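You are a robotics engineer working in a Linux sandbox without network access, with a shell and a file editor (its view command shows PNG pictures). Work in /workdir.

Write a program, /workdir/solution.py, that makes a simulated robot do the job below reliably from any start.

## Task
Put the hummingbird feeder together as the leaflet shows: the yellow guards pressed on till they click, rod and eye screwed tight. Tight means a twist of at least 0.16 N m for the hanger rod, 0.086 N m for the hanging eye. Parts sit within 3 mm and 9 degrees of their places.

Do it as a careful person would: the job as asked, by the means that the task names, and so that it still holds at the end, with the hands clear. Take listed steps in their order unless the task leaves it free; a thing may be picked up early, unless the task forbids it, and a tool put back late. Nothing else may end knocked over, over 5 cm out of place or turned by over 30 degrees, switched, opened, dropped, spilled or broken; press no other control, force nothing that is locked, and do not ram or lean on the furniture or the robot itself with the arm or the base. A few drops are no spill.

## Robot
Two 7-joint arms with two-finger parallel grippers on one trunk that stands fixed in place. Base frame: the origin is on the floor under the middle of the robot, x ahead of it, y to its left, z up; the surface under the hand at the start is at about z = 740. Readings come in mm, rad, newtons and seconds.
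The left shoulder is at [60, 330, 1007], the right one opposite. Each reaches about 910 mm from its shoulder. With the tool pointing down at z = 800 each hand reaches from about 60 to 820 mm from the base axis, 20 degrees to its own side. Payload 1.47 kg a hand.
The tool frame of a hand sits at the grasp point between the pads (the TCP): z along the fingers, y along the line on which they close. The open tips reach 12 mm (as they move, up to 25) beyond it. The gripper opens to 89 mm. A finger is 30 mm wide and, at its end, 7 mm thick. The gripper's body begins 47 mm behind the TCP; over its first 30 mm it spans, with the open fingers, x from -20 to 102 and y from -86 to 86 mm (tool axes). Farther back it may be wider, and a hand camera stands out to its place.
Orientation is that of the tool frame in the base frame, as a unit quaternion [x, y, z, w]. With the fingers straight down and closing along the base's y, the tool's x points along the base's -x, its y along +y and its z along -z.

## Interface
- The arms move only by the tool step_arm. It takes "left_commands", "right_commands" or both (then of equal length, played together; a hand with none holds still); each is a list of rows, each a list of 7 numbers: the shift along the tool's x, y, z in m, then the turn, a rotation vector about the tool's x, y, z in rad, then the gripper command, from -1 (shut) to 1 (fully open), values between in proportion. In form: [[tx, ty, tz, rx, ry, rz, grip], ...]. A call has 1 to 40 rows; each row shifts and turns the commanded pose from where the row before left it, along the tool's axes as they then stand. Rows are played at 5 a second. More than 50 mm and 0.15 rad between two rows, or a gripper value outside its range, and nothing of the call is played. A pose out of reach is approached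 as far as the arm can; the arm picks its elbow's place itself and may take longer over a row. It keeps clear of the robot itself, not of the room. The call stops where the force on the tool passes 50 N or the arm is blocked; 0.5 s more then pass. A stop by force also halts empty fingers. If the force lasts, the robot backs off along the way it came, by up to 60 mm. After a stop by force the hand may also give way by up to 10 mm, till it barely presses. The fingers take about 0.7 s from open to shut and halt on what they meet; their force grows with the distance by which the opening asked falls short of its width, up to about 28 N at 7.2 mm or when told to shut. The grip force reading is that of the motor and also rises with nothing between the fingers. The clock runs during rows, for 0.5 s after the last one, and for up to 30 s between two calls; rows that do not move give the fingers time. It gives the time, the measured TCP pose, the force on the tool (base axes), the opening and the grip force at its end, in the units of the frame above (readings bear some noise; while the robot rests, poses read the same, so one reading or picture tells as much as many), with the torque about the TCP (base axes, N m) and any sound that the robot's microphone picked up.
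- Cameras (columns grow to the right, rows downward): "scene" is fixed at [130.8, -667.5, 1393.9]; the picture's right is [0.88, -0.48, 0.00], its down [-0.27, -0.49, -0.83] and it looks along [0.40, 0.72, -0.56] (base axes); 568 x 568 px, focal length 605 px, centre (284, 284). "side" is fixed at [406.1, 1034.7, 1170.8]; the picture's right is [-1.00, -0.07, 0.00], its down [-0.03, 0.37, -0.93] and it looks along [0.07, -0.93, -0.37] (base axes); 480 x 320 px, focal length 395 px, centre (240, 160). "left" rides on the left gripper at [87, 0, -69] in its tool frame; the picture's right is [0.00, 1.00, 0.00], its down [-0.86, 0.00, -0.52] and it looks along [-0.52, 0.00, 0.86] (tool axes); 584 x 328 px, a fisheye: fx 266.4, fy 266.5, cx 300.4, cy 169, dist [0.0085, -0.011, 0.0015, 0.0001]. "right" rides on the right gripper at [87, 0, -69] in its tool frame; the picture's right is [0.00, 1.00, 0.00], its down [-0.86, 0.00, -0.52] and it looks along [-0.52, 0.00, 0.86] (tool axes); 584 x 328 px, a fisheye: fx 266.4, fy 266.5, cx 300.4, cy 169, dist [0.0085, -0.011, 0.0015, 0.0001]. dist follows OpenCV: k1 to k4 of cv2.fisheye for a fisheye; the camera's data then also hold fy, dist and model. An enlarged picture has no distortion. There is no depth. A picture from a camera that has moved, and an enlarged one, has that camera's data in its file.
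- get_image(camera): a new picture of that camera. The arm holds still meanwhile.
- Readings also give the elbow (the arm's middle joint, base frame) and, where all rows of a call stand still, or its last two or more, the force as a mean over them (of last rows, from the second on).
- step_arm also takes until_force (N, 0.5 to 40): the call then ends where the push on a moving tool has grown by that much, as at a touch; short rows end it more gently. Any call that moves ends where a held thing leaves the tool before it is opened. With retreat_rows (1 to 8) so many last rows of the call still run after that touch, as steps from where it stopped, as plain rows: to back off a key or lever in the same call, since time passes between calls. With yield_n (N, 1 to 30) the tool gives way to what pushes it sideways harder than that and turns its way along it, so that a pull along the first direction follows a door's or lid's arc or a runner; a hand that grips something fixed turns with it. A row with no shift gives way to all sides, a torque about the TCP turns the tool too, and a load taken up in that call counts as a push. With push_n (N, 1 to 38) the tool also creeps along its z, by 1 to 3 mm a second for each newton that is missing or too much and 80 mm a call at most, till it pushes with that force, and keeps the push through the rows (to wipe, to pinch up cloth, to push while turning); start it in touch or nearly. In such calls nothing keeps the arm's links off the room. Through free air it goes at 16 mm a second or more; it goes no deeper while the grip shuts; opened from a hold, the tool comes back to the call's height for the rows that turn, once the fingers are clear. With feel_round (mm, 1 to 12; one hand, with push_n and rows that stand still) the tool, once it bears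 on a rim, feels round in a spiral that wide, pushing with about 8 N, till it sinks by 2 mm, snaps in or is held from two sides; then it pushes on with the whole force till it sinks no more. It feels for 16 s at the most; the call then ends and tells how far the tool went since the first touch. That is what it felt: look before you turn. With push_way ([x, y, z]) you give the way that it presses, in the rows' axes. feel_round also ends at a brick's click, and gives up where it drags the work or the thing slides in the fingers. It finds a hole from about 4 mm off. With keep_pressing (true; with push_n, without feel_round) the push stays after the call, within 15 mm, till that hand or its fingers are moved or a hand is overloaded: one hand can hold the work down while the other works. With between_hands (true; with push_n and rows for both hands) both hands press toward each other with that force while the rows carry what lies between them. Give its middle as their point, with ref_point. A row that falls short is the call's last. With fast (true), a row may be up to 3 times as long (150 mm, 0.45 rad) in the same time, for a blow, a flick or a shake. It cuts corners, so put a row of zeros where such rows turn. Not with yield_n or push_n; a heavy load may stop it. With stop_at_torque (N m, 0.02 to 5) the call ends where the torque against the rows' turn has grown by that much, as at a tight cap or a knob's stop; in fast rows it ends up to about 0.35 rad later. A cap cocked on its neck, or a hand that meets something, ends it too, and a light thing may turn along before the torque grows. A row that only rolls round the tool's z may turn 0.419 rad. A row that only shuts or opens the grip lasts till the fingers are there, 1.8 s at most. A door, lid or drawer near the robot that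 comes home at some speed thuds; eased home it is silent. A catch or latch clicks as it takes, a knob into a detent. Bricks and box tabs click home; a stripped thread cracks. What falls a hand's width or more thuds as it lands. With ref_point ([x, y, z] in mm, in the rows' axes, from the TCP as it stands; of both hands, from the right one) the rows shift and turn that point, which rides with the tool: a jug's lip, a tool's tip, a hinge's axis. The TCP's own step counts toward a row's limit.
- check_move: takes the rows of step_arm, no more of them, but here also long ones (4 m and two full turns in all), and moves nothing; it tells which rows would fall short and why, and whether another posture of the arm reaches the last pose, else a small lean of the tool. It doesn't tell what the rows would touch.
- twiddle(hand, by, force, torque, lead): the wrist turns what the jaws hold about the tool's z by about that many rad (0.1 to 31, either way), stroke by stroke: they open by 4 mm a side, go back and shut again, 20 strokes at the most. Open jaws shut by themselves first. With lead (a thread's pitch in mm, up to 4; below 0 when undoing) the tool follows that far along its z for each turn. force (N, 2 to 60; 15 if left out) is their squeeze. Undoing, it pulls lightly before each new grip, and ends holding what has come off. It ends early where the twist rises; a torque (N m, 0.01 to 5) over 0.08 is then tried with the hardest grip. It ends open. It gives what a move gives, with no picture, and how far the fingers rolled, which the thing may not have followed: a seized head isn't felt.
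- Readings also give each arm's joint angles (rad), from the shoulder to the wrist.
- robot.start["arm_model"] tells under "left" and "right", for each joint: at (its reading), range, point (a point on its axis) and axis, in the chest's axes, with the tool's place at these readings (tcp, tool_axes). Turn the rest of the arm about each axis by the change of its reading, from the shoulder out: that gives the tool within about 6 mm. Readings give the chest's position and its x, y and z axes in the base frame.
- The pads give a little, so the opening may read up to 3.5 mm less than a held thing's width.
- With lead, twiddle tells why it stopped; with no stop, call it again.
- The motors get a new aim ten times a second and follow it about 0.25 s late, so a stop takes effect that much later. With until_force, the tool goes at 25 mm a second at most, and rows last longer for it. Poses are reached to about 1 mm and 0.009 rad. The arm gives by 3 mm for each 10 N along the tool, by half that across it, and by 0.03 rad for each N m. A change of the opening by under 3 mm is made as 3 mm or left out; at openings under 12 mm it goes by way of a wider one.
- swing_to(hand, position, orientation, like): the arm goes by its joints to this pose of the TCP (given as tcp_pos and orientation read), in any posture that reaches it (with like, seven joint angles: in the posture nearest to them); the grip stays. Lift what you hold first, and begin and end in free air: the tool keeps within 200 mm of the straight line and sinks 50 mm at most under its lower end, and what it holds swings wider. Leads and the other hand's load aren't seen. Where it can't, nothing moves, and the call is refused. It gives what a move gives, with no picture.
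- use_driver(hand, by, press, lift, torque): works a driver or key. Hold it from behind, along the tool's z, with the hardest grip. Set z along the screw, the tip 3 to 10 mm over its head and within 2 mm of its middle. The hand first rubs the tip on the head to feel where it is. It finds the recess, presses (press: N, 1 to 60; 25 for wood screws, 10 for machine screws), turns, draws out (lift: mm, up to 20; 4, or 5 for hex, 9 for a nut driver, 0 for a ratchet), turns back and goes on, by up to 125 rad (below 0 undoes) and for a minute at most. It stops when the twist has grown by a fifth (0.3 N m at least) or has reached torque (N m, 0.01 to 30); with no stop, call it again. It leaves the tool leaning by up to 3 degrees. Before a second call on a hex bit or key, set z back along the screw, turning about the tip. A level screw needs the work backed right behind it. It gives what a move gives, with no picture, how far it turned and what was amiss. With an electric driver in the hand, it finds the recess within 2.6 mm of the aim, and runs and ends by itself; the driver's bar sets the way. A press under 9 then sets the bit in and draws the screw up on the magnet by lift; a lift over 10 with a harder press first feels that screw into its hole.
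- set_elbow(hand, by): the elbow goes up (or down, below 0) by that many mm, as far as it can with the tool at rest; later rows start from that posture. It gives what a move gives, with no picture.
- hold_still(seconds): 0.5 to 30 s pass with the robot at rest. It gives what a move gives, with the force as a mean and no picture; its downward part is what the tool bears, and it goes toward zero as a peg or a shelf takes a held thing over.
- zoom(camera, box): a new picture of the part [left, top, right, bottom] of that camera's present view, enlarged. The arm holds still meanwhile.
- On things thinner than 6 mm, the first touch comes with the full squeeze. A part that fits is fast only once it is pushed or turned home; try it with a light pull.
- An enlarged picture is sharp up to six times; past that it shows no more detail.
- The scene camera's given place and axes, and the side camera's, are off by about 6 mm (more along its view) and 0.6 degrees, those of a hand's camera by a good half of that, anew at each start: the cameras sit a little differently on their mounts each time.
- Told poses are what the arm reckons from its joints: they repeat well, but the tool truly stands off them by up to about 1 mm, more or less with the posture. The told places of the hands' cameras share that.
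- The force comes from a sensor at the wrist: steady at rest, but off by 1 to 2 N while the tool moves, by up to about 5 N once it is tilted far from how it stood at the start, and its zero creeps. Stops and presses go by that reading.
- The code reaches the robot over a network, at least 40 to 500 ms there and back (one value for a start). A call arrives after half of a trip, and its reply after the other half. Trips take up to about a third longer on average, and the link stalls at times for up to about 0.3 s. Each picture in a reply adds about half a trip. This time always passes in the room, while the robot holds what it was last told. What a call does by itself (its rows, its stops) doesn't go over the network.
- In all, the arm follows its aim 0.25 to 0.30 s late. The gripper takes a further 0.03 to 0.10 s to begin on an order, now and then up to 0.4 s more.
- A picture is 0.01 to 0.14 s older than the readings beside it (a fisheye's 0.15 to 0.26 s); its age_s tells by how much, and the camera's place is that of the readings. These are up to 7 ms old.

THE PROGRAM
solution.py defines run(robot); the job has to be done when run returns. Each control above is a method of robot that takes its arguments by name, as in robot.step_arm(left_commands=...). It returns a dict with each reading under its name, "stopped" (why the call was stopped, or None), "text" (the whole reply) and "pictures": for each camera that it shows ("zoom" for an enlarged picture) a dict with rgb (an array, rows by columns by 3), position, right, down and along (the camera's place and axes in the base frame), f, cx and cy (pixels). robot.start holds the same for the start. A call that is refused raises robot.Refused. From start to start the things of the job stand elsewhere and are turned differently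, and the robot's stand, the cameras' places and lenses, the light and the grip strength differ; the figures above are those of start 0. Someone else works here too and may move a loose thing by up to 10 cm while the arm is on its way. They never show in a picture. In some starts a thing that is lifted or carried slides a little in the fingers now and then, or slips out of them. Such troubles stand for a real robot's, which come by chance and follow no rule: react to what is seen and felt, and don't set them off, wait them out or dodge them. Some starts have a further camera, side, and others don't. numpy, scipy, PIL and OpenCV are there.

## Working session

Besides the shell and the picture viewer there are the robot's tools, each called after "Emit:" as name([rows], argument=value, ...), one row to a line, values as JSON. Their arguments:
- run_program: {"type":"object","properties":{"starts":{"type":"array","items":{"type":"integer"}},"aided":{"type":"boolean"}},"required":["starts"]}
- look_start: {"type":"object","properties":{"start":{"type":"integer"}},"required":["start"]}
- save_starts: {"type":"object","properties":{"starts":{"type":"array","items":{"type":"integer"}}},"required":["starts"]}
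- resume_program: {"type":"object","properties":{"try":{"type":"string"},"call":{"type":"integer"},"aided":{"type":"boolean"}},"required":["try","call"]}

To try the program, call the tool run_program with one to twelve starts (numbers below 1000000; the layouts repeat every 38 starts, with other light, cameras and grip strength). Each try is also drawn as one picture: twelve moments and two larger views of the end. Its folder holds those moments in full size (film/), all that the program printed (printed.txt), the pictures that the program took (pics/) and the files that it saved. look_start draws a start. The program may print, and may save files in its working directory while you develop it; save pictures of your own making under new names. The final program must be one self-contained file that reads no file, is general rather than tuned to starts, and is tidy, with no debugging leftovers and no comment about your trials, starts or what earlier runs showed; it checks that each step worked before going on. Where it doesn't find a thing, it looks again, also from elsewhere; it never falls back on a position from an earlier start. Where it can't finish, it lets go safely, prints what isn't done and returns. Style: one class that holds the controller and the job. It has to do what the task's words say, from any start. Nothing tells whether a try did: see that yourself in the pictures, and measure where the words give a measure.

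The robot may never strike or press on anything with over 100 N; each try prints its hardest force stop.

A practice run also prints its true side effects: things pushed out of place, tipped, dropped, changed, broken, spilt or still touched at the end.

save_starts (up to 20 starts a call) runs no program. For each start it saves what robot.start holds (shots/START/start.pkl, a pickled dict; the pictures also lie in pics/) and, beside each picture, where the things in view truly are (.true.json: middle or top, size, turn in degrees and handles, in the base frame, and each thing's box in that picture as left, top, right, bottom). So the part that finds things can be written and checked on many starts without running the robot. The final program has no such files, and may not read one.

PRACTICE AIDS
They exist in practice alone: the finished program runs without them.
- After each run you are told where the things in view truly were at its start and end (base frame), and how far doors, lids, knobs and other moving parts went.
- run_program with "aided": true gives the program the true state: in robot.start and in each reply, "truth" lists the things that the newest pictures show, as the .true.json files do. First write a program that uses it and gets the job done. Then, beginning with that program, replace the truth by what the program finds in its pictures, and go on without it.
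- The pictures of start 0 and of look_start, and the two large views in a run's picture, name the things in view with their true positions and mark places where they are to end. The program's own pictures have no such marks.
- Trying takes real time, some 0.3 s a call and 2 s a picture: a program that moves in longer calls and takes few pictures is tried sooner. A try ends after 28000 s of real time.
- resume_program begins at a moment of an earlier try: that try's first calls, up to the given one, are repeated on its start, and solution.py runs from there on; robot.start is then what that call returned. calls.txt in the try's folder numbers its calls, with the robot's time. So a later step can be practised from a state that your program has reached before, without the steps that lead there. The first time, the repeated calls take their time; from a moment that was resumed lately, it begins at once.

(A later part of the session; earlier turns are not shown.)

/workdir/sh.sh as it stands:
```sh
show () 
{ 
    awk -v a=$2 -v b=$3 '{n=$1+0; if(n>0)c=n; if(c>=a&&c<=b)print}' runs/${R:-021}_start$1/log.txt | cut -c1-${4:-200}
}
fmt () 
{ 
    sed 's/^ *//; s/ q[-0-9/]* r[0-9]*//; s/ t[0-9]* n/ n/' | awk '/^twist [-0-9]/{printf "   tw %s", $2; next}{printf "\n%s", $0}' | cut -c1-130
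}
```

Emit:
run_program(starts=[26,28,29,35,37,20,34,0,2,3,4,7], aided=true)

```text
start 26: the program ran to its end; ended at 1421 s after 950 calls; force stops 0; side effects: none; picture: runs/022_start26/film.png
truly, at the start (base frame, mm): feeder basin middle [652.0, -61.0, 780.0], turned -91.0 degrees; feeder cover middle [689.0, 271.0, 758.0], turned -12.0 degrees; port flower middle [452.0, -319.0, 751.0], turned 17.0 degrees; feeder perch middle [498.0, 254.0, 753.0], turned 44.0 degrees; port flower middle [421.0, -167.0, 751.0], turned -146.0 degrees; feeder perch middle [462.0, 118.0, 753.0], turned 122.0 degrees; port flower middle [637.0, -459.0, 751.0], turned -76.0 degrees; feeder perch middle [467.0, 384.0, 753.0], turned -92.0 degrees; port flower middle [778.0, -434.0, 751.0], turned -111.0 degrees; feeder perch middle [524.0, 4.0, 753.0], turned -76.0 degrees; ant moat middle [795.0, -315.0, 758.0], turned -100.0 degrees; bee guard middle [768.0, -205.0, 753.0], turned -144.0 degrees; bee guard middle [797.0, -104.0, 753.0], turned 63.0 degrees; bee guard middle [756.0, -484.0, 753.0], turned 176.0 degrees; bee guard middle [575.0, -226.0, 753.0], turned 142.0 degrees; hanger rod middle [524.0, -349.0, 810.0], turned -1.0 degrees
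truly, at the end (base frame, mm): feeder basin middle [534.0, -14.0, 780.0], turned -93.0 degrees; feeder cover middle [533.0, -14.0, 794.0], turned -50.0 degrees; port flower middle [569.0, 15.0, 791.0], turned -51.0 degrees; feeder perch middle [603.0, 43.0, 794.0], turned 40.0 degrees; port flower middle [503.0, 21.0, 791.0], turned -170.0 degrees; feeder perch middle [475.0, 56.0, 794.0], turned 129.0 degrees; port flower middle [497.0, -44.0, 791.0], turned -50.0 degrees; feeder perch middle [591.0, -85.0, 794.0], turned -51.0 degrees; port flower middle [562.0, -50.0, 791.0], turned 10.0 degrees; feeder perch middle [463.0, -72.0, 794.0], turned -140.0 degrees; ant moat middle [534.0, -15.0, 909.0], turned -157.0 degrees; bee guard middle [563.0, -51.0, 804.0], turned 179.0 degrees; bee guard middle [497.0, -44.0, 804.0], turned 71.0 degrees; bee guard middle [503.0, 22.0, 804.0], turned -55.0 degrees; bee guard middle [569.0, 16.0, 804.0], turned 92.0 degrees; hanger rod middle [534.0, -14.0, 867.0], turned 120.0 degrees
[684] Setback: the moat is not where it was set down.
[769] Setback: the right hand fell short of its goal.
[774] Setback: the right hand fell short of its goal.
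[946] The feeder is put together.

start 28: the program ran to its end; ended at 1452 s after 853 calls; force stops 0; side effects: none; picture: runs/022_start28/film.png
truly, at the start (base frame, mm): feeder basin middle [682.0, -110.0, 780.0], turned -164.0 degrees; feeder cover middle [714.0, 234.0, 758.0], turned -107.0 degrees; port flower middle [416.0, -186.0, 751.0], turned 118.0 degrees; feeder perch middle [430.0, 348.0, 753.0], turned 169.0 degrees; port flower middle [478.0, -424.0, 751.0], turned -48.0 degrees; feeder perch middle [496.0, 162.0, 753.0], turned -34.0 degrees; port flower middle [520.0, -209.0, 751.0], turned -108.0 degrees; feeder perch middle [508.0, 301.0, 753.0], turned -89.0 degrees; port flower middle [665.0, -386.0, 751.0], turned 171.0 degrees; feeder perch middle [461.0, 70.0, 753.0], turned -142.0 degrees; ant moat middle [701.0, -517.0, 757.0], turned 42.0 degrees; bee guard middle [810.0, -280.0, 753.0], turned 19.0 degrees; bee guard middle [671.0, -251.0, 753.0], turned -46.0 degrees; bee guard middle [577.0, -412.0, 753.0], turned -47.0 degrees; bee guard middle [764.0, -352.0, 753.0], turned 135.0 degrees; hanger rod middle [531.0, -361.0, 810.0], turned 0.0 degrees
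truly, at the end (base frame, mm): feeder basin middle [509.0, -63.0, 780.0], turned -164.0 degrees; feeder cover middle [509.0, -63.0, 794.0], turned -149.0 degrees; port flower middle [485.0, -23.0, 791.0], turned 61.0 degrees; feeder perch middle [556.0, -140.0, 794.0], turned -59.0 degrees; port flower middle [469.0, -86.0, 791.0], turned 61.0 degrees; feeder perch middle [587.0, -17.0, 794.0], turned 30.0 degrees; port flower middle [533.0, -102.0, 791.0], turned 120.0 degrees; feeder perch middle [431.0, -109.0, 794.0], turned -149.0 degrees; port flower middle [549.0, -39.0, 791.0], turned -180.0 degrees; feeder perch middle [462.0, 15.0, 794.0], turned 121.0 degrees; ant moat middle [510.0, -62.0, 909.0], turned -12.0 degrees; bee guard middle [533.0, -103.0, 804.0], turned 178.0 degrees; bee guard middle [468.0, -87.0, 804.0], turned -46.0 degrees; bee guard middle [485.0, -22.0, 804.0], turned -76.0 degrees; bee guard middle [549.0, -39.0, 804.0], turned -135.0 degrees; hanger rod middle [509.0, -63.0, 866.0], turned 110.0 degrees
[849] The feeder is put together.

start 29: the program ran to its end; ended at 1521 s after 882 calls; force stops 0; side effects: none; picture: runs/022_start29/film.png
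truly, at the start (base frame, mm): feeder basin middle [537.0, 16.0, 780.0], turned -89.0 degrees; feeder cover middle [597.0, 230.0, 758.0], turned 165.0 degrees; port flower middle [377.0, 57.0, 751.0], turned 94.0 degrees; feeder perch middle [358.0, 383.0, 753.0], turned -42.0 degrees; port flower middle [649.0, -462.0, 751.0], turned -34.0 degrees; feeder perch middle [340.0, -60.0, 753.0], turned -4.0 degrees; port flower middle [599.0, -384.0, 751.0], turned -28.0 degrees; feeder perch middle [310.0, 181.0, 753.0], turned -73.0 degrees; port flower middle [583.0, -231.0, 751.0], turned 45.0 degrees; feeder perch middle [381.0, 238.0, 753.0], turned 70.0 degrees; ant moat middle [354.0, -168.0, 758.0], turned -104.0 degrees; bee guard middle [417.0, -265.0, 753.0], turned 166.0 degrees; bee guard middle [538.0, -448.0, 753.0], turned -142.0 degrees; bee guard middle [403.0, -367.0, 753.0], turned 127.0 degrees; bee guard middle [688.0, -246.0, 753.0], turned 101.0 degrees; hanger rod middle [430.0, -310.0, 810.0], turned 0.0 degrees
truly, at the end (base frame, mm): feeder basin middle [544.0, 20.0, 780.0], turned -89.0 degrees; feeder cover middle [543.0, 20.0, 794.0], turned 134.0 degrees; port flower middle [510.0, 53.0, 791.0], turned 135.0 degrees; feeder perch middle [478.0, -44.0, 794.0], turned -135.0 degrees; port flower middle [510.0, -13.0, 791.0], turned 75.0 degrees; feeder perch middle [606.0, -45.0, 794.0], turned -46.0 degrees; port flower middle [575.0, -14.0, 791.0], turned -46.0 degrees; feeder perch middle [607.0, 83.0, 794.0], turned 46.0 degrees; port flower middle [576.0, 52.0, 791.0], turned 74.0 degrees; feeder perch middle [480.0, 85.0, 794.0], turned 134.0 degrees; ant moat middle [543.0, 19.0, 909.0], turned -99.0 degrees; bee guard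 middle [576.0, -14.0, 804.0], turned 30.0 degrees; bee guard middle [510.0, 53.0, 804.0], turned 141.0 degrees; bee guard middle [576.0, 52.0, 804.0], turned -124.0 degrees; bee guard middle [509.0, -13.0, 804.0], turned 56.0 degrees; hanger rod middle [544.0, 20.0, 867.0], turned 128.0 degrees
[381] Setback: the fingers did not close on the guard.
[878] The feeder is put together.

start 35: the program ran to its end; ended at 299 s after 167 calls; force stops 0; side effects: none; picture: runs/022_start35/film.png
truly, at the start (base frame, mm): feeder basin middle [533.0, -10.0, 780.0], turned 80.0 degrees; feeder cover middle [618.0, 234.0, 758.0], turned -48.0 degrees; port flower middle [407.0, -225.0, 751.0], turned -19.0 degrees; feeder perch middle [364.0, 377.0, 753.0], turned 76.0 degrees; port flower middle [749.0, -114.0, 751.0], turned -62.0 degrees; feeder perch middle [472.0, 430.0, 752.0], turned 129.0 degrees; port flower middle [568.0, -141.0, 751.0], turned 34.0 degrees; feeder perch middle [373.0, 204.0, 753.0], turned 156.0 degrees; port flower middle [757.0, -233.0, 751.0], turned -39.0 degrees; feeder perch middle [732.0, -40.0, 753.0], turned -18.0 degrees; ant moat middle [569.0, -298.0, 758.0], turned -171.0 degrees; bee guard middle [399.0, -151.0, 753.0], turned -105.0 degrees; bee guard middle [678.0, 47.0, 753.0], turned -126.0 degrees; bee guard middle [529.0, -229.0, 753.0], turned -1.0 degrees; bee guard middle [602.0, -452.0, 753.0], turned -86.0 degrees; hanger rod middle [480.0, -310.0, 810.0], turned 0.0 degrees
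truly, at the end (base frame, mm): feeder basin middle [533.0, -10.0, 780.0], turned 80.0 degrees; feeder cover middle [618.0, 234.0, 758.0], turned -48.0 degrees; port flower middle [407.0, -225.0, 751.0], turned -19.0 degrees; feeder perch middle [364.0, 377.0, 753.0], turned 76.0 degrees; port flower middle [749.0, -114.0, 751.0], turned -62.0 degrees; feeder perch middle [472.0, 430.0, 752.0], turned 129.0 degrees; port flower middle [568.0, -141.0, 751.0], turned 34.0 degrees; feeder perch middle [373.0, 204.0, 753.0], turned 156.0 degrees; port flower middle [757.0, -233.0, 751.0], turned -39.0 degrees; feeder perch middle [728.0, 12.0, 753.0], turned -22.0 degrees; ant moat middle [569.0, -298.0, 758.0], turned -171.0 degrees; bee guard middle [399.0, -151.0, 753.0], turned -105.0 degrees; bee guard middle [678.0, 47.0, 753.0], turned -126.0 degrees; bee guard middle [529.0, -229.0, 753.0], turned -1.0 degrees; bee guard middle [602.0, -452.0, 753.0], turned -86.0 degrees; hanger rod middle [480.0, -310.0, 810.0], turned 0.0 degrees
[45] Setback: the left hand fell short of its goal.
[60] Setback: the left hand fell short of its goal.
[80] Setback: the left hand fell short of its goal.
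[96] Setback: the left hand fell short of its goal.
[115] Setback: the left hand fell short of its goal.
[134] Setback: the left hand fell short of its goal.
[148] Setback: the left hand fell short of its goal.
[162] Setback: the left hand fell short of its goal.
[162] Not done: checking the left camera, feeling for the mat with the right hand, checking the right camera, looking round again, the basin, the cover, flower 1, flower 2, flower 3, flower 4, guard 1, guard 2, guard 3, guard 4, perch 1, perch 2, perch 3, perch 4, the rod, the moat, the eye, the last check.

start 37: the program ran to its end; ended at 1436 s after 916 calls; force stops 0; side effects: none; picture: runs/022_start37/film.png
truly, at the start (base frame, mm): feeder basin middle [655.0, 80.0, 780.0], turned -90.0 degrees; feeder cover middle [614.0, 414.0, 758.0], turned 84.0 degrees; port flower middle [420.0, -44.0, 751.0], turned 162.0 degrees; feeder perch middle [419.0, 457.0, 753.0], turned -86.0 degrees; port flower middle [600.0, -327.0, 751.0], turned -13.0 degrees; feeder perch middle [454.0, 529.0, 752.0], turned 11.0 degrees; port flower middle [483.0, -54.0, 751.0], turned -128.0 degrees; feeder perch middle [427.0, 308.0, 753.0], turned -134.0 degrees; port flower middle [772.0, -88.0, 751.0], turned -174.0 degrees; feeder perch middle [451.0, 209.0, 753.0], turned -101.0 degrees; ant moat middle [631.0, -164.0, 758.0], turned -35.0 degrees; bee guard middle [580.0, -239.0, 753.0], turned 110.0 degrees; bee guard middle [456.0, 108.0, 753.0], turned 92.0 degrees; bee guard middle [475.0, -127.0, 753.0], turned 57.0 degrees; bee guard middle [783.0, -155.0, 753.0], turned 78.0 degrees; hanger rod middle [530.0, -210.0, 810.0], turned 0.0 degrees
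truly, at the end (base frame, mm): feeder basin middle [542.0, 2.0, 780.0], turned -109.0 degrees; feeder cover middle [541.0, 2.0, 794.0], turned 30.0 degrees; port flower middle [518.0, 42.0, 791.0], turned 120.0 degrees; feeder perch middle [463.0, -43.0, 794.0], turned -150.0 degrees; port flower middle [501.0, -21.0, 791.0], turned 0.0 degrees; feeder perch middle [587.0, -77.0, 794.0], turned -60.0 degrees; port flower middle [565.0, -38.0, 791.0], turned -178.0 degrees; feeder perch middle [620.0, 47.0, 794.0], turned 29.0 degrees; port flower middle [582.0, 25.0, 791.0], turned 60.0 degrees; feeder perch middle [496.0, 81.0, 794.0], turned 120.0 degrees; ant moat middle [542.0, 2.0, 909.0], turned -5.0 degrees; bee guard middle [582.0, 26.0, 804.0], turned 171.0 degrees; bee guard middle [518.0, 43.0, 804.0], turned 92.0 degrees; bee guard middle [501.0, -22.0, 804.0], turned 58.0 degrees; bee guard middle [565.0, -38.0, 804.0], turned 27.0 degrees; hanger rod middle [542.0, 2.0, 866.0], turned 110.0 degrees
[408] Setback: the perch sits badly in the fingers.
[456] Setback: the perch slipped out of the fingers.
[912] The feeder is put together.

start 20: the program ran to its end; ended at 1473 s after 890 calls; force stops 0; side effects: none; picture: runs/022_start20/film.png
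truly, at the start (base frame, mm): feeder basin middle [550.0, -11.0, 780.0], turned -180.0 degrees; feeder cover middle [660.0, 222.0, 758.0], turned 102.0 degrees; port flower middle [641.0, -513.0, 750.0], turned 158.0 degrees; feeder perch middle [474.0, 368.0, 753.0], turned 87.0 degrees; port flower middle [716.0, -95.0, 751.0], turned -132.0 degrees; feeder perch middle [410.0, 187.0, 753.0], turned -46.0 degrees; port flower middle [723.0, -196.0, 751.0], turned -7.0 degrees; feeder perch middle [422.0, -193.0, 753.0], turned 37.0 degrees; port flower middle [637.0, -394.0, 751.0], turned 49.0 degrees; feeder perch middle [395.0, -25.0, 753.0], turned -52.0 degrees; ant moat middle [426.0, -329.0, 758.0], turned -10.0 degrees; bee guard middle [359.0, -232.0, 753.0], turned -131.0 degrees; bee guard middle [518.0, -250.0, 753.0], turned 65.0 degrees; bee guard middle [537.0, -174.0, 753.0], turned -178.0 degrees; bee guard middle [574.0, -456.0, 753.0], turned -153.0 degrees; hanger rod middle [480.0, -360.0, 810.0], turned 0.0 degrees
truly, at the end (base frame, mm): feeder basin middle [549.0, 38.0, 780.0], turned 159.0 degrees; feeder cover middle [549.0, 39.0, 794.0], turned 28.0 degrees; port flower middle [508.0, 17.0, 791.0], turned 119.0 degrees; feeder perch middle [505.0, 119.0, 794.0], turned 119.0 degrees; port flower middle [527.0, 80.0, 791.0], turned 118.0 degrees; feeder perch middle [629.0, 81.0, 794.0], turned 28.0 degrees; port flower middle [589.0, 61.0, 791.0], turned -61.0 degrees; feeder perch middle [592.0, -41.0, 794.0], turned -63.0 degrees; port flower middle [571.0, -2.0, 791.0], turned -2.0 degrees; feeder perch middle [468.0, -4.0, 794.0], turned -152.0 degrees; ant moat middle [549.0, 39.0, 909.0], turned 5.0 degrees; bee guard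 middle [571.0, -3.0, 804.0], turned -163.0 degrees; bee guard middle [590.0, 61.0, 804.0], turned 64.0 degrees; bee guard middle [507.0, 17.0, 804.0], turned -180.0 degrees; bee guard middle [526.0, 80.0, 804.0], turned 176.0 degrees; hanger rod middle [549.0, 38.0, 866.0], turned 109.0 degrees
[159] Setback: the cover sits badly in the fingers.
[885] The feeder is put together.

start 34: the program ran to its end; ended at 1369 s after 883 calls; force stops 0; side effects: none; picture: runs/022_start34/film.png
truly, at the start (base frame, mm): feeder basin middle [648.0, -98.0, 780.0], turned -90.0 degrees; feeder cover middle [673.0, 216.0, 758.0], turned -84.0 degrees; port flower middle [416.0, -306.0, 751.0], turned 87.0 degrees; feeder perch middle [467.0, 357.0, 752.0], turned 55.0 degrees; port flower middle [750.0, -491.0, 751.0], turned -133.0 degrees; feeder perch middle [514.0, 94.0, 753.0], turned 114.0 degrees; port flower middle [787.0, -257.0, 751.0], turned -143.0 degrees; feeder perch middle [447.0, -223.0, 753.0], turned -54.0 degrees; port flower middle [580.0, -258.0, 751.0], turned 12.0 degrees; feeder perch middle [784.0, -57.0, 753.0], turned 95.0 degrees; ant moat middle [487.0, -307.0, 758.0], turned -104.0 degrees; bee guard middle [490.0, 39.0, 753.0], turned -4.0 degrees; bee guard middle [726.0, -274.0, 753.0], turned -107.0 degrees; bee guard middle [635.0, -466.0, 753.0], turned 61.0 degrees; bee guard middle [519.0, -224.0, 753.0], turned 82.0 degrees; hanger rod middle [522.0, -388.0, 810.0], turned 0.0 degrees
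truly, at the end (base frame, mm): feeder basin middle [499.0, -62.0, 780.0], turned -110.0 degrees; feeder cover middle [499.0, -62.0, 794.0], turned -170.0 degrees; port flower middle [545.0, -54.0, 791.0], turned 99.0 degrees; feeder perch middle [409.0, -76.0, 794.0], turned -171.0 degrees; port flower middle [453.0, -70.0, 791.0], turned -80.0 degrees; feeder perch middle [483.0, 28.0, 794.0], turned 100.0 degrees; port flower middle [491.0, -16.0, 791.0], turned 38.0 degrees; feeder perch middle [514.0, -151.0, 794.0], turned -82.0 degrees; port flower middle [507.0, -108.0, 791.0], turned -22.0 degrees; feeder perch middle [589.0, -47.0, 794.0], turned 9.0 degrees; ant moat middle [499.0, -62.0, 909.0], turned -76.0 degrees; bee guard middle [452.0, -70.0, 804.0], turned -84.0 degrees; bee guard middle [545.0, -54.0, 804.0], turned -126.0 degrees; bee guard middle [491.0, -15.0, 804.0], turned 12.0 degrees; bee guard middle [507.0, -108.0, 804.0], turned 31.0 degrees; hanger rod middle [499.0, -62.0, 866.0], turned 85.0 degrees
[879] The feeder is put together.

start 0: the program ran to its end; ended at 1053 s after 793 calls; force stops 0; side effects: none; picture: runs/022_start0/film.png
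truly, at the start (base frame, mm): feeder basin middle [615.0, 76.0, 780.0], turned 96.0 degrees; feeder cover middle [636.0, 305.0, 758.0], turned 159.0 degrees; port flower middle [520.0, -67.0, 751.0], turned -20.0 degrees; feeder perch middle [467.0, 519.0, 753.0], turned 20.0 degrees; port flower middle [647.0, -190.0, 751.0], turned -33.0 degrees; feeder perch middle [460.0, 151.0, 753.0], turned -132.0 degrees; port flower middle [745.0, 6.0, 751.0], turned -46.0 degrees; feeder perch middle [460.0, 349.0, 753.0], turned -88.0 degrees; port flower middle [667.0, -330.0, 751.0], turned -156.0 degrees; feeder perch middle [598.0, 468.0, 753.0], turned 142.0 degrees; ant moat middle [455.0, -222.0, 758.0], turned -100.0 degrees; bee guard middle [783.0, 145.0, 753.0], turned 19.0 degrees; bee guard middle [435.0, 10.0, 753.0], turned -48.0 degrees; bee guard middle [654.0, -71.0, 753.0], turned 92.0 degrees; bee guard middle [767.0, -188.0, 753.0], turned 157.0 degrees; hanger rod middle [530.0, -210.0, 810.0], turned 0.0 degrees
truly, at the end (base frame, mm): feeder basin middle [552.0, 5.0, 786.0], turned 95.0 degrees; feeder cover middle [636.0, 305.0, 758.0], turned 159.0 degrees; port flower middle [583.0, -268.0, 751.0], turned -68.0 degrees; feeder perch middle [467.0, 519.0, 753.0], turned 20.0 degrees; port flower middle [647.0, -190.0, 751.0], turned -33.0 degrees; feeder perch middle [460.0, 151.0, 753.0], turned -132.0 degrees; port flower middle [745.0, 6.0, 751.0], turned -46.0 degrees; feeder perch middle [460.0, 349.0, 753.0], turned -88.0 degrees; port flower middle [667.0, -330.0, 751.0], turned -156.0 degrees; feeder perch middle [598.0, 468.0, 753.0], turned 142.0 degrees; ant moat middle [455.0, -222.0, 758.0], turned -100.0 degrees; bee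 guard middle [783.0, 145.0, 753.0], turned 19.0 degrees; bee guard middle [489.0, 18.0, 753.0], turned -47.0 degrees; bee guard middle [654.0, -71.0, 753.0], turned 92.0 degrees; bee guard middle [767.0, -188.0, 753.0], turned 157.0 degrees; hanger rod middle [530.0, -210.0, 810.0], turned 0.0 degrees
[143] Setback: the basin is not where it was set down.
[201] Setback: the feeder is not where it was.
[251] Setback: the feeder is not where it was.
[359] Setback: no loose basin is to be seen.
[409] Setback: the feeder is not where it was.
[513] Setback: the feeder is not where it was.
[629] Setback: no loose basin is to be seen.
[742] Setback: no loose basin is to be seen.
[791] Setback: the feeder is not where it was.
[791] Not done: the cover, flower 1, flower 2, flower 3, flower 4, guard 1, guard 2, guard 3, guard 4, perch 1, perch 2, perch 3, perch 4, the rod, the moat, the eye, the last check.

start 2: the program ran to its end; ended at 1544 s after 889 calls; force stops 0; side effects: none; picture: runs/022_start2/film.png
truly, at the start (base frame, mm): feeder basin middle [720.0, -62.0, 780.0], turned 94.0 degrees; feeder cover middle [734.0, 211.0, 758.0], turned 30.0 degrees; port flower middle [536.0, -45.0, 751.0], turned 72.0 degrees; feeder perch middle [550.0, 245.0, 753.0], turned -96.0 degrees; port flower middle [586.0, -417.0, 751.0], turned 146.0 degrees; feeder perch middle [548.0, 152.0, 753.0], turned -148.0 degrees; port flower middle [665.0, -373.0, 751.0], turned -117.0 degrees; feeder perch middle [448.0, 75.0, 753.0], turned -71.0 degrees; port flower middle [791.0, -413.0, 751.0], turned -102.0 degrees; feeder perch middle [479.0, 180.0, 753.0], turned -16.0 degrees; ant moat middle [683.0, -441.0, 758.0], turned 93.0 degrees; bee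 guard middle [511.0, -241.0, 753.0], turned -135.0 degrees; bee guard middle [844.0, -337.0, 753.0], turned 159.0 degrees; bee guard middle [552.0, -115.0, 753.0], turned 125.0 degrees; bee guard middle [626.0, -284.0, 753.0], turned 69.0 degrees; hanger rod middle [570.0, -334.0, 810.0], turned 0.0 degrees
truly, at the end (base frame, mm): feeder basin middle [527.0, 6.0, 780.0], turned 146.0 degrees; feeder cover middle [527.0, 6.0, 794.0], turned 33.0 degrees; port flower middle [501.0, 45.0, 791.0], turned -57.0 degrees; feeder perch middle [576.0, -71.0, 794.0], turned -58.0 degrees; port flower middle [487.0, -19.0, 791.0], turned -118.0 degrees; feeder perch middle [477.0, 83.0, 794.0], turned 123.0 degrees; port flower middle [566.0, 31.0, 791.0], turned 2.0 degrees; feeder perch middle [450.0, -43.0, 794.0], turned -147.0 degrees; port flower middle [552.0, -33.0, 791.0], turned -115.0 degrees; feeder perch middle [603.0, 55.0, 794.0], turned 32.0 degrees; ant moat middle [527.0, 6.0, 909.0], turned 116.0 degrees; bee guard middle [552.0, -33.0, 804.0], turned 167.0 degrees; bee guard middle [501.0, 46.0, 804.0], turned 117.0 degrees; bee guard middle [487.0, -19.0, 804.0], turned 38.0 degrees; bee guard middle [566.0, 32.0, 804.0], turned 102.0 degrees; hanger rod middle [527.0, 6.0, 866.0], turned 110.0 degrees
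[49] Setback: the perch is not where it was.
[885] The feeder is put together.

start 3: the program ran to its end; ended at 1210 s after 832 calls; force stops 0; side effects: none; picture: runs/022_start3/film.png
truly, at the start (base frame, mm): feeder basin middle [598.0, -168.0, 780.0], turned 168.0 degrees; feeder cover middle [713.0, 113.0, 758.0], turned 88.0 degrees; port flower middle [458.0, -274.0, 751.0], turned 1.0 degrees; feeder perch middle [564.0, 179.0, 753.0], turned -47.0 degrees; port flower middle [756.0, -517.0, 751.0], turned 152.0 degrees; feeder perch middle [521.0, -8.0, 753.0], turned -163.0 degrees; port flower middle [610.0, -480.0, 751.0], turned -132.0 degrees; feeder perch middle [427.0, -12.0, 753.0], turned 161.0 degrees; port flower middle [685.0, -303.0, 751.0], turned 140.0 degrees; feeder perch middle [428.0, -82.0, 753.0], turned -38.0 degrees; ant moat middle [443.0, -201.0, 758.0], turned -103.0 degrees; bee guard middle [692.0, -525.0, 753.0], turned -91.0 degrees; bee guard middle [578.0, -367.0, 753.0], turned 11.0 degrees; bee guard middle [583.0, -430.0, 753.0], turned 106.0 degrees; bee guard middle [660.0, -501.0, 753.0], turned 88.0 degrees; hanger rod middle [523.0, -378.0, 810.0], turned -1.0 degrees
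truly, at the end (base frame, mm): feeder basin middle [557.0, 13.0, 780.0], turned 174.0 degrees; feeder cover middle [556.0, 13.0, 794.0], turned 34.0 degrees; port flower middle [530.0, 51.0, 791.0], turned -116.0 degrees; feeder perch middle [632.0, 62.0, 794.0], turned 33.0 degrees; port flower middle [517.0, -13.0, 791.0], turned -177.0 degrees; feeder perch middle [480.0, -37.0, 794.0], turned -148.0 degrees; port flower middle [582.0, -27.0, 791.0], turned -116.0 degrees; feeder perch middle [506.0, 89.0, 794.0], turned 122.0 degrees; port flower middle [595.0, 38.0, 791.0], turned -177.0 degrees; feeder perch middle [606.0, -64.0, 794.0], turned -58.0 degrees; ant moat middle [557.0, 13.0, 909.0], turned -99.0 degrees; bee guard middle [530.0, 52.0, 804.0], turned -117.0 degrees; bee guard middle [517.0, -13.0, 804.0], turned 13.0 degrees; bee guard middle [582.0, -27.0, 804.0], turned 79.0 degrees; bee guard middle [595.0, 38.0, 804.0], turned 151.0 degrees; hanger rod middle [557.0, 13.0, 866.0], turned 112.0 degrees
[828] The feeder is put together.

start 4: the program ran to its end; ended at 1398 s after 828 calls; force stops 0; side effects: none; picture: runs/022_start4/film.png
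truly, at the start (base frame, mm): feeder basin middle [604.0, -60.0, 780.0], turned -90.0 degrees; feeder cover middle [609.0, 165.0, 758.0], turned -70.0 degrees; port flower middle [482.0, -159.0, 751.0], turned -138.0 degrees; feeder perch middle [534.0, 362.0, 753.0], turned -19.0 degrees; port flower middle [434.0, -94.0, 751.0], turned 11.0 degrees; feeder perch middle [402.0, 208.0, 753.0], turned -66.0 degrees; port flower middle [539.0, -373.0, 751.0], turned 22.0 degrees; feeder perch middle [396.0, 348.0, 753.0], turned -113.0 degrees; port flower middle [700.0, -432.0, 751.0], turned -29.0 degrees; feeder perch middle [363.0, 97.0, 753.0], turned 27.0 degrees; ant moat middle [372.0, -225.0, 758.0], turned -17.0 degrees; bee guard middle [368.0, -101.0, 753.0], turned 78.0 degrees; bee guard middle [722.0, 11.0, 753.0], turned -29.0 degrees; bee guard middle [526.0, -233.0, 753.0], turned 8.0 degrees; bee guard middle [728.0, -183.0, 753.0], turned 165.0 degrees; hanger rod middle [480.0, -350.0, 810.0], turned 0.0 degrees
truly, at the end (base frame, mm): feeder basin middle [535.0, -4.0, 780.0], turned -94.0 degrees; feeder cover middle [534.0, -4.0, 794.0], turned -54.0 degrees; port flower middle [572.0, 23.0, 791.0], turned 173.0 degrees; feeder perch middle [587.0, -78.0, 794.0], turned -53.0 degrees; port flower middle [507.0, 34.0, 791.0], turned -54.0 degrees; feeder perch middle [481.0, 70.0, 794.0], turned 125.0 degrees; port flower middle [561.0, -42.0, 791.0], turned 6.0 degrees; feeder perch middle [460.0, -56.0, 794.0], turned -144.0 degrees; port flower middle [496.0, -31.0, 791.0], turned 66.0 degrees; feeder perch middle [608.0, 48.0, 794.0], turned 35.0 degrees; ant moat middle [535.0, -4.0, 909.0], turned -8.0 degrees; bee guard middle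 [496.0, -31.0, 804.0], turned 53.0 degrees; bee guard middle [507.0, 35.0, 804.0], turned -10.0 degrees; bee guard middle [572.0, 24.0, 804.0], turned 14.0 degrees; bee guard middle [561.0, -42.0, 804.0], turned 138.0 degrees; hanger rod middle [535.0, -4.0, 866.0], turned 143.0 degrees
[302] Setback: the fingers did not close on the guard.
[824] The feeder is put together.

start 7: the program ran to its end; ended at 1362 s after 848 calls; force stops 0; side effects: none; picture: runs/022_start7/film.png
truly, at the start (base frame, mm): feeder basin middle [401.0, -89.0, 780.0], turned -80.0 degrees; feeder cover middle [631.0, 121.0, 758.0], turned 91.0 degrees; port flower middle [680.0, -352.0, 751.0], turned -86.0 degrees; feeder perch middle [355.0, 413.0, 753.0], turned 84.0 degrees; port flower middle [485.0, 81.0, 751.0], turned -105.0 degrees; feeder perch middle [428.0, 201.0, 753.0], turned -16.0 degrees; port flower middle [679.0, -203.0, 751.0], turned -163.0 degrees; feeder perch middle [357.0, 89.0, 753.0], turned 59.0 degrees; port flower middle [488.0, -318.0, 751.0], turned -164.0 degrees; feeder perch middle [321.0, 241.0, 753.0], turned -176.0 degrees; ant moat middle [413.0, -222.0, 758.0], turned 179.0 degrees; bee guard middle [556.0, -353.0, 753.0], turned -11.0 degrees; bee guard middle [382.0, -342.0, 753.0], turned -24.0 degrees; bee guard middle [466.0, -365.0, 753.0], turned 37.0 degrees; bee guard middle [648.0, -108.0, 753.0], turned -38.0 degrees; hanger rod middle [426.0, -273.0, 810.0], turned 0.0 degrees
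truly, at the end (base frame, mm): feeder basin middle [430.0, -39.0, 780.0], turned 174.0 degrees; feeder cover middle [429.0, -39.0, 794.0], turned 35.0 degrees; port flower middle [391.0, -66.0, 791.0], turned 65.0 degrees; feeder perch middle [481.0, -114.0, 794.0], turned -56.0 degrees; port flower middle [402.0, 0.0, 791.0], turned 125.0 degrees; feeder perch middle [504.0, 13.0, 794.0], turned 34.0 degrees; port flower middle [467.0, -12.0, 791.0], turned -55.0 degrees; feeder perch middle [376.0, 35.0, 794.0], turned 130.0 degrees; port flower middle [456.0, -77.0, 791.0], turned -116.0 degrees; feeder perch middle [354.0, -91.0, 794.0], turned -145.0 degrees; ant moat middle [430.0, -39.0, 909.0], turned 176.0 degrees; bee guard middle [467.0, -12.0, 804.0], turned 24.0 degrees; bee guard middle [456.0, -77.0, 804.0], turned -79.0 degrees; bee guard middle [402.0, 0.0, 804.0], turned 12.0 degrees; bee guard middle [391.0, -66.0, 804.0], turned -62.0 degrees; hanger rod middle [430.0, -39.0, 867.0], turned 116.0 degrees
[124] Setback: the fingers did not close on the eye.
[666] Setback: the left hand fell short of its goal.
[672] Setback: the left hand fell short of its goal.
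[844] The feeder is put together.
```

```bash
cd /workdir; sed -i 's/R:-021/R:-022/' sh.sh; . ./sh.sh; show 35 30 82 230; for s in 26 28 29 37 20 34 2 3 4 7; do tail -1 runs/022_start$s/log.txt; done
```

```text
   30 identify ['perch', 'eye'] False -> perch [486.13 419.85   0.44] yaw 128 lean 9 q 0.58 perch [472.0, 430.0] y129.0 t9 z[-6. 18.]
   31 identify ['perch', 'eye'] False -> perch [392.01 202.32   0.  ] yaw 155 lean 1 q 0.70 perch [373.0, 204.0] y156.0 t0 z[ 0. 15.]
  32 L t41 n1  [520.3 229.6 231.5] e [-0.6  0.3  0.3] y0 q3/10/23 r91 F [ 0.5 -0.8 -0.9] Mz 0.06 w 0.0 
  33 L t44 n7  [430.6 109.5 231.4] e [-0.3  0.2  0.2] y0 q8/28/45 r94 F [ 0.5 -0.4 -0.8] Mz 0.01 w 0.0 
  > scan left
   35 identify ['perch', 'eye'] False -> perch [405.91 385.15  -0.  ] yaw 89 lean 1 q 0.00 
   36 identify ['perch', 'eye'] False -> perch [367.19 365.59  -0.  ] yaw 78 lean 2 q 0.54 perch [364.0, 377.0] y76.0 t0 z[ 0. 15.]
    mat [ 359.22 -451.67] [781.77 420.07] -0.1617584228515625 missing [] strays [array([420.19, 413.73,   6.  ])]
 ==== step 2 g ('left',) call 36 cpu 20 real 113
 > touch_mat left
  37 L t53 n7  [449.6 299.1  65.7] e [-0.5  0.4 -0.7] y-5 q4/1/-0 r119 F [ 0.1  0.1 -0.2] Mz 0.0 w 0.0 
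  38 L t54 n3  [449.7 298.7  36.6] e [-0.4  0.   0.2] y-5 q4/1/0 r120 F [-0.1  0.5 -0.4] Mz -0.01 w 0.0 
  39 L t57 n20 {'until_force': 3.0} [449.8 298.8  24.4] e [-0.3  0.1 18. ] y-5 q4/1/0 r123 F [0.  0.5 0.3] Mz 0.0 w 0.0 stopped in row 11 (left hand): the force on the tool changed by as much as was asked
  40 L t58 n4  [449.9 298.5  94.2] e [-0.2 -0.2 -0.2] y-5 q4/1/-0 r124 F [-0.1  0.3 -0.3] Mz 0.0 w 0.0 
    mount [] {'left': np.float64(746.0413601349978), 'right': 746.0}
 ==== step 3 g ('left',) call 40 cpu 20 real 124
 > calibrate left
  41 L t60 n1  [449.7 298.5  93.9] e [-0.4 -0.2 -0.5] y-5 q4/1/-0 r127 F [-0.1  0.3 -0.2] Mz 0.0 w 88.9 
  42 L t65 n23  [694.1 -17.1  70.1] e [-39.1  24.9   2.8] y-149 q25/18/-107 r133 F [-0.3  0.3 -0.2] Mz -0.01 w 88.9 left hand out of reach, approached as far as the arm can: row 17 (row 17: the arm is stretched; short by 7.0 mm an
  43 L t67 n3  [693.6 -18.   69.2] e [-39.6  24.    1.9] y-149 q26/18/-107 r135 F [-0.2  0.4 -0.1] Mz 0.0 w 88.9 
  44 L t68 n5  [693.7 -17.8  69.3] e [-39.5  24.2   2. ] y-149 q26/18/-107 r136 F [-0.1  0.1  0. ] Mz 0.0 w 88.9 left hand out of reach, approached as far as the arm can: row 1 (row 1: the arm is stretched; short by 23.0 mm and 0.
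  45 L t69 n3  [693.7 -17.8  69.3] e [-39.5  24.2   2. ] y-149 q26/18/-107 r138 F [-0.1  0.2  0.1] Mz 0.0 w 88.9 
 PRINT Setback: the left hand fell short of its goal.
 > recover
  > let_go
   46 L t71 n4  [692.2 -16.8  98.3] e [ -1.5   1.  -11. ] y-139 q26/16/-108 r139 F [-0.4  0.  -0.6] Mz 0.0 w 88.9 left hand out of reach, approached as far as the arm can: row 4 (row 4: the arm is stretched; short by 11.0 mm and 0
  > survey
   47 L t76 n24  [518.8 230.6 218.2] e [ -2.1   1.3 -13.1] y0 q9/4/27 r144 F [ 0.4 -0.3 -0.6] Mz 0.03 w 88.9 
   48 L t78 n3  [518.8 230.6 218.2] e [ -2.1   1.3 -13.1] y0 q9/4/27 r146 F [ 0.6 -0.4 -0.5] Mz 0.02 w 88.9 
   49 L t79 n4  [520.6 228.9 232.1] e [-0.3 -0.4  0.8] y0 q10/3/26 r148 F [ 0.8 -0.3 -0.7] Mz 0.0 w 88.9 
   > scan left
   51 L t82 n7  [380.  439.8 250.3] e [ 0.  -0.2  0.3] y0 q5/-20/-10 r151 F [ 0.2  0.  -0.1] Mz -0.01 w 88.9 
   52 R t84 n9  [ 518.4 -229.   230.7] e [-1.3  0.5 -0.3] y0 q28/-15/34 r154 F [-0.8 -2.3 -1.4] Mz 0.22 w 88.9 
   > scan right
 > calibrate left
  54 R t87 n7  [ 379.6 -439.3  249.7] e [-0.4  0.7 -0.3] y0 q25/-36/0 r157 F [-0.1  0.  -0.1] Mz -0.01 w 88.9 
  55 L t92 n25  [ 572.1 -142.    65. ] e [-0.6  0.3  0.3] y-163 q39/7/-117 r161 F [ 0.2 -0.1 -0.6] Mz 0.01 w 88.9 
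  56 fit flower [ 563.98 -143.53   -0.  ] d [-8.73 -1.22 -0.  ] yaw 4.2 (+0.2) lean 0.0 share 0.85 flower [568.0, -141.0] y34.0 t0 z[ 0. 10.]
  57 L t94 n11  [ 601.1 -148.8   73.1] e [-44.8   9.9 -11.6] y-103 q41/2/-97 r165 F [ 0.2  0.2 -0.4] Mz 0.0 w 88.9 left hand out of reach, approached as far as the arm can: row 4 (row 4: the arm is stretched; short by 8.0 mm and 0
  58 L t96 n3  [ 601.5 -148.3   72.8] e [-44.4  10.4 -11.9] y-103 q41/2/-97 r166 F [ 0.1 -0.1 -0.1] Mz 0.0 w 88.9 
  59 L t96 n8  [ 601.5 -148.3   72.7] e [-44.4  10.4 -12. ] y-103 q41/2/-95 r167 F [0.2 0.3 0.2] Mz 0.0 w 88.9 left hand out of reach, approached as far as the arm can: row 1 (row 1: the arm is stretched; short by 9.0 mm and 0.105
  60 L t98 n3  [ 601.5 -148.3   72.7] e [-44.4  10.4 -12. ] y-103 q41/2/-95 r168 F [0.2 0.3 0.2] Mz 0.0 w 88.9 
 PRINT Setback: the left hand fell short of its goal.
 > recover
  > let_go
   61 L t99 n4  [ 599.8 -146.3  102.8] e [-1.7  2.  -9.9] y-137 q41/1/-95 r169 F [0.5 0.2 0. ] Mz 0.0 w 88.9 left hand out of reach, approached as far as the arm can: row 4 (row 4: the arm is stretched; short by 11.0 mm and 0.0 ra
  > survey
   62 L t105 n24  [518.7 231.3 220.4] e [ -2.2   2.  -10.9] y0 q40/-28/41 r175 F [ 0.6 -0.2 -0.6] Mz 0.04 w 88.9 
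   63 L t106 n3  [518.7 231.2 220.4] e [ -2.2   1.9 -10.9] y0 q40/-28/41 r176 F [ 0.7 -0.5 -0.8] Mz 0.03 w 88.9 
   64 L t108 n4  [520.5 229.7 231.4] e [-0.4  0.4  0.1] y0 q41/-27/40 r178 F [ 0.8 -0.2 -0.4] Mz 0.03 w 88.9 
   > scan left
   66 L t110 n7  [378.8 439.7 250.5] e [-1.2 -0.3  0.5] y0 q35/-43/6 r181 F [-0.1  0.2 -0.1] Mz 0.0 w 88.9 
   67 swing left [0.571, -0.658, -0.726, 2.379, -0.436, 1.312, 0.079] None
   68 R t114 n9  [ 518.2 -228.4  230.4] e [-1.5  1.1 -0.6] y0 q29/-16/36 r185 F [-0.7 -2.1 -1.5] Mz 0.21 w 88.9 
   69 R t115 n3  [ 518.2 -228.4  230.5] e [-1.5  1.1 -0.5] y0 q29/-16/36 r186 F [-1.  -2.6 -1.6] Mz 0.19 w 88.9 
   70 R t116 n4  [ 519.9 -230.2  230.5] e [ 0.2 -0.7 -0.5] y0 q29/-16/35 r187 F [-1.  -2.6 -1.7] Mz 0.2 w 88.9 
   > scan right
 > calibrate left
  72 R t119 n7  [ 380.2 -440.8  249.4] e [ 0.2 -0.8 -0.6] y0 q24/-36/-1 r190 F [-0.4 -0.7  0.1] Mz -0.01 w 88.9 
  73 L t125 n25  [ 570.7 -142.9   65.3] e [-2.  -0.6  0.6] y-163 q53/-21/-128 r197 F [-0.1  0.1 -0.7] Mz 0.0 w 88.9 
  74 L t126 n3  [ 570.6 -142.8   65.3] e [-2.1 -0.5  0.6] y-163 q53/-21/-128 r198 F [-0.1  0.2 -0.3] Mz 0.0 w 88.9 
  75 L t127 n4  [ 572.8 -142.7   65. ] e [ 0.1 -0.4  0.3] y-163 q53/-21/-128 r200 F [ 0.1  0.3 -0.3] Mz 0.0 w 88.9 
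  76 fit flower [ 564.19 -143.65   -0.  ] d [-8.52 -1.34 -0.  ] yaw 4.1 (+0.2) lean 0.0 share 0.83 flower [568.0, -141.0] y34.0 t0 z[ 0. 10.]
  77 L t130 n11  [ 600.8 -148.3   72.4] e [-45.1  10.4 -12.3] y-103 q46/-21/-102 r204 F [ 0.1 -0.1  0. ] Mz 0.0 w 88.9 left hand out of reach, approached as far as the arm can: row 4 (row 4: the arm is stretched; short by 9.0 mm a
  78 L t131 n3  [ 600.7 -148.4   72.5] e [-45.2  10.3 -12.2] y-103 q46/-21/-102 r205 F [0.4 0.2 0. ] Mz -0.01 w 88.9 
  79 L t132 n8  [ 600.8 -148.4   72.8] e [-45.1  10.3 -11.9] y-103 q46/-18/-100 r206 F [ 0.3  0.2 -0.1] Mz 0.0 w 88.9 left hand out of reach, approached as far as the arm can: row 1 (row 1: the arm is stretched; short by 10.0 mm a
  80 L t133 n3  [ 600.9 -148.3   72.7] e [-45.   10.4 -12. ] y-103 q46/-18/-100 r207 F [ 0.2  0.2 -0.1] Mz 0.0 w 88.9 
 PRINT Setback: the left hand fell short of its goal.
 > recover
  > let_go
   81 L t134 n4  [ 599.5 -147.1  102.6] e [ -1.4   1.2 -10.1] y-138 q45/-15/-100 r209 F [ 0.2  0.6 -0.5] Mz 0.0 w 88.9 left hand out of reach, approached as far as the arm can: row 4 (row 4: the arm is stretched; short by 10.0 mm 
  > survey
   82 L t140 n24  [519.4 230.3 218.9] e [ -1.5   1.  -12.4] y0 q141/-126/-8 r215 F [ 0.6 -0.3 -0.6] Mz 0.03 w 88.9 
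 ==== end call 950 cpu 118 real 5066
 ==== end call 853 cpu 103 real 5881
 ==== end call 882 cpu 91 real 5446
 ==== end call 916 cpu 108 real 5836
 ==== end call 890 cpu 102 real 5762
 ==== end call 883 cpu 113 real 5643
 ==== end call 889 cpu 91 real 6244
 ==== end call 832 cpu 87 real 4754
 ==== end call 828 cpu 90 real 5659
 ==== end call 848 cpu 102 real 5208
```

```bash
cd /workdir && . ./sh.sh; show 0 108 205 200 | grep -v '^ *[0-9]* [LR] t' | cut -c1-200 | head -90
```

```text
  > set_down plan(right flower cost 5.9 yaw 10 pitch -0 h0 -> [ 583. -268.   26.] yaw -38 pitch -0)
   113 identify ['flower'] True -> flower [ 582.48 -267.4     0.  ] yaw 22 lean 0 q 0.76 flower [583.0, -268.0] y-68.0 t0 z[ 0. 10.]
 > shift eye@[467.  67.  11.]
  > pick plan(left eye cost 17.7 yaw -146 pitch 42 h1 -> [481. 238.  30.] yaw -12 pitch -30)
   > scan left
   120 fit eye [466.76  67.05  10.49] d [-0.55 -0.34 -0.04] yaw 124.4 (+0.2) lean 90.0 share 0.90 
  > set_down plan(left eye cost 17.7 yaw -146 pitch 42 h1 -> [481. 238.  30.] yaw -12 pitch -30)
   129 identify ['eye'] True -> eye [470.93 241.15   0.11] yaw 75 lean 0 q 0.66 
 > shift basin@[615.  77.   0.] .
  > pick plan(left basin cost 2.1 yaw -31 pitch 0 h0 -> [553.   2.  65.] yaw -34 pitch 0)
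   > scan left
    133 identify ['guard'] True -> guard [494.24  16.63   0.11] yaw -0 lean 0 q 0.79 guard [493.0, 17.0] y-48.0 t0 z[ 0. 14.]
   134 fit basin [615.28  76.21   0.02] d [-0.14 -0.4   0.  ] yaw -1.1 (-0.0) lean 0.0 share 0.75 basin [615.0, 76.0] y96.0 t0 z[ 0. 68.]
  > set_down plan(left basin cost 2.1 yaw -31 pitch -0 h0 -> [553.   2.  65.] yaw -34 pitch 0)
   143 identify ['basin'] True -> basin [548.62   7.84  -0.  ] yaw 0 lean 0 q 0.19 basin [552.0, 5.0] y95.0 t7 z[-6. 85.]
 PRINT Setback: the basin is not where it was set down.
 > recover
  > let_go
  > survey
   151 swing left [0.401, -0.592, -0.604, 2.395, -0.34, 1.265, -0.016] None
   > scan left
    156 identify ['basin'] True -> basin [552.89   2.31  -0.  ] yaw 0 lean 0 q 0.18 basin [552.0, 5.0] y95.0 t7 z[-6. 85.]
    157 identify ['guard'] True -> guard [542.8  -30.4    8.47] yaw 104 lean 90 q 0.07 
   > scan right
    162 identify ['basin'] True -> basin [552.01   7.51  -0.  ] yaw 0 lean 0 q 0.23 basin [552.0, 5.0] y95.0 t7 z[-6. 85.]
    163 identify ['perch', 'eye'] True -> eye [522.99 -40.68  10.6 ] yaw -120 lean 90 q 0.02 
    164 identify ['guard'] True -> guard [557.7   51.22   0.11] yaw -0 lean 0 q 0.09 
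   > scan right
    168 identify ['basin'] True -> basin [551.02   9.42   0.  ] yaw -0 lean 0 q 0.16 basin [552.0, 5.0] y95.0 t7 z[-6. 85.]
    169 identify ['perch', 'eye'] True -> perch [568.02 -64.58   0.  ] yaw -176 lean 0 q 0.00 
    170 identify ['perch', 'eye'] True -> eye [475.69  -5.4   10.6 ] yaw 109 lean 90 q 0.00 guard [489.0, 18.0] y-47.0 t0 z[ 0. 14.]
    171 identify ['guard'] True -> guard [568.82  20.15   8.47] yaw -136 lean 90 q 0.10 basin [552.0, 5.0] y95.0 t7 z[-6. 85.]
   > scan left
    176 identify ['basin'] True -> basin [553.31   3.31   0.  ] yaw -0 lean 0 q 0.31 basin [552.0, 5.0] y95.0 t7 z[-6. 85.]
   > scan left
   > scan right
   > scan right
   > scan left
    191 identify ['perch', 'eye'] False -> perch [627.45 487.97  -0.4 ] yaw 90 lean 10 q 0.00 
   > scan left
   > scan right
 ==== step 8 add ('cover', 1) call 198 cpu 34 real 519
 201 fit feeder [542.86   8.39  -0.  ] d [-10.45   5.08  -0.  ] yaw 45.0 (-0.0) lean 0.0 share 0.05 basin [552.0, 5.0] y95.0 t7 z[-6. 85.]
 PRINT Setback: the feeder is not where it was.
 > recover
  > let_go
  > survey
   > scan left
    205 identify ['basin'] True -> basin [552.18   2.47   0.  ] yaw -0 lean 0 q 0.17 basin [552.0, 5.0] y95.0 t7 z[-6. 85.]
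```

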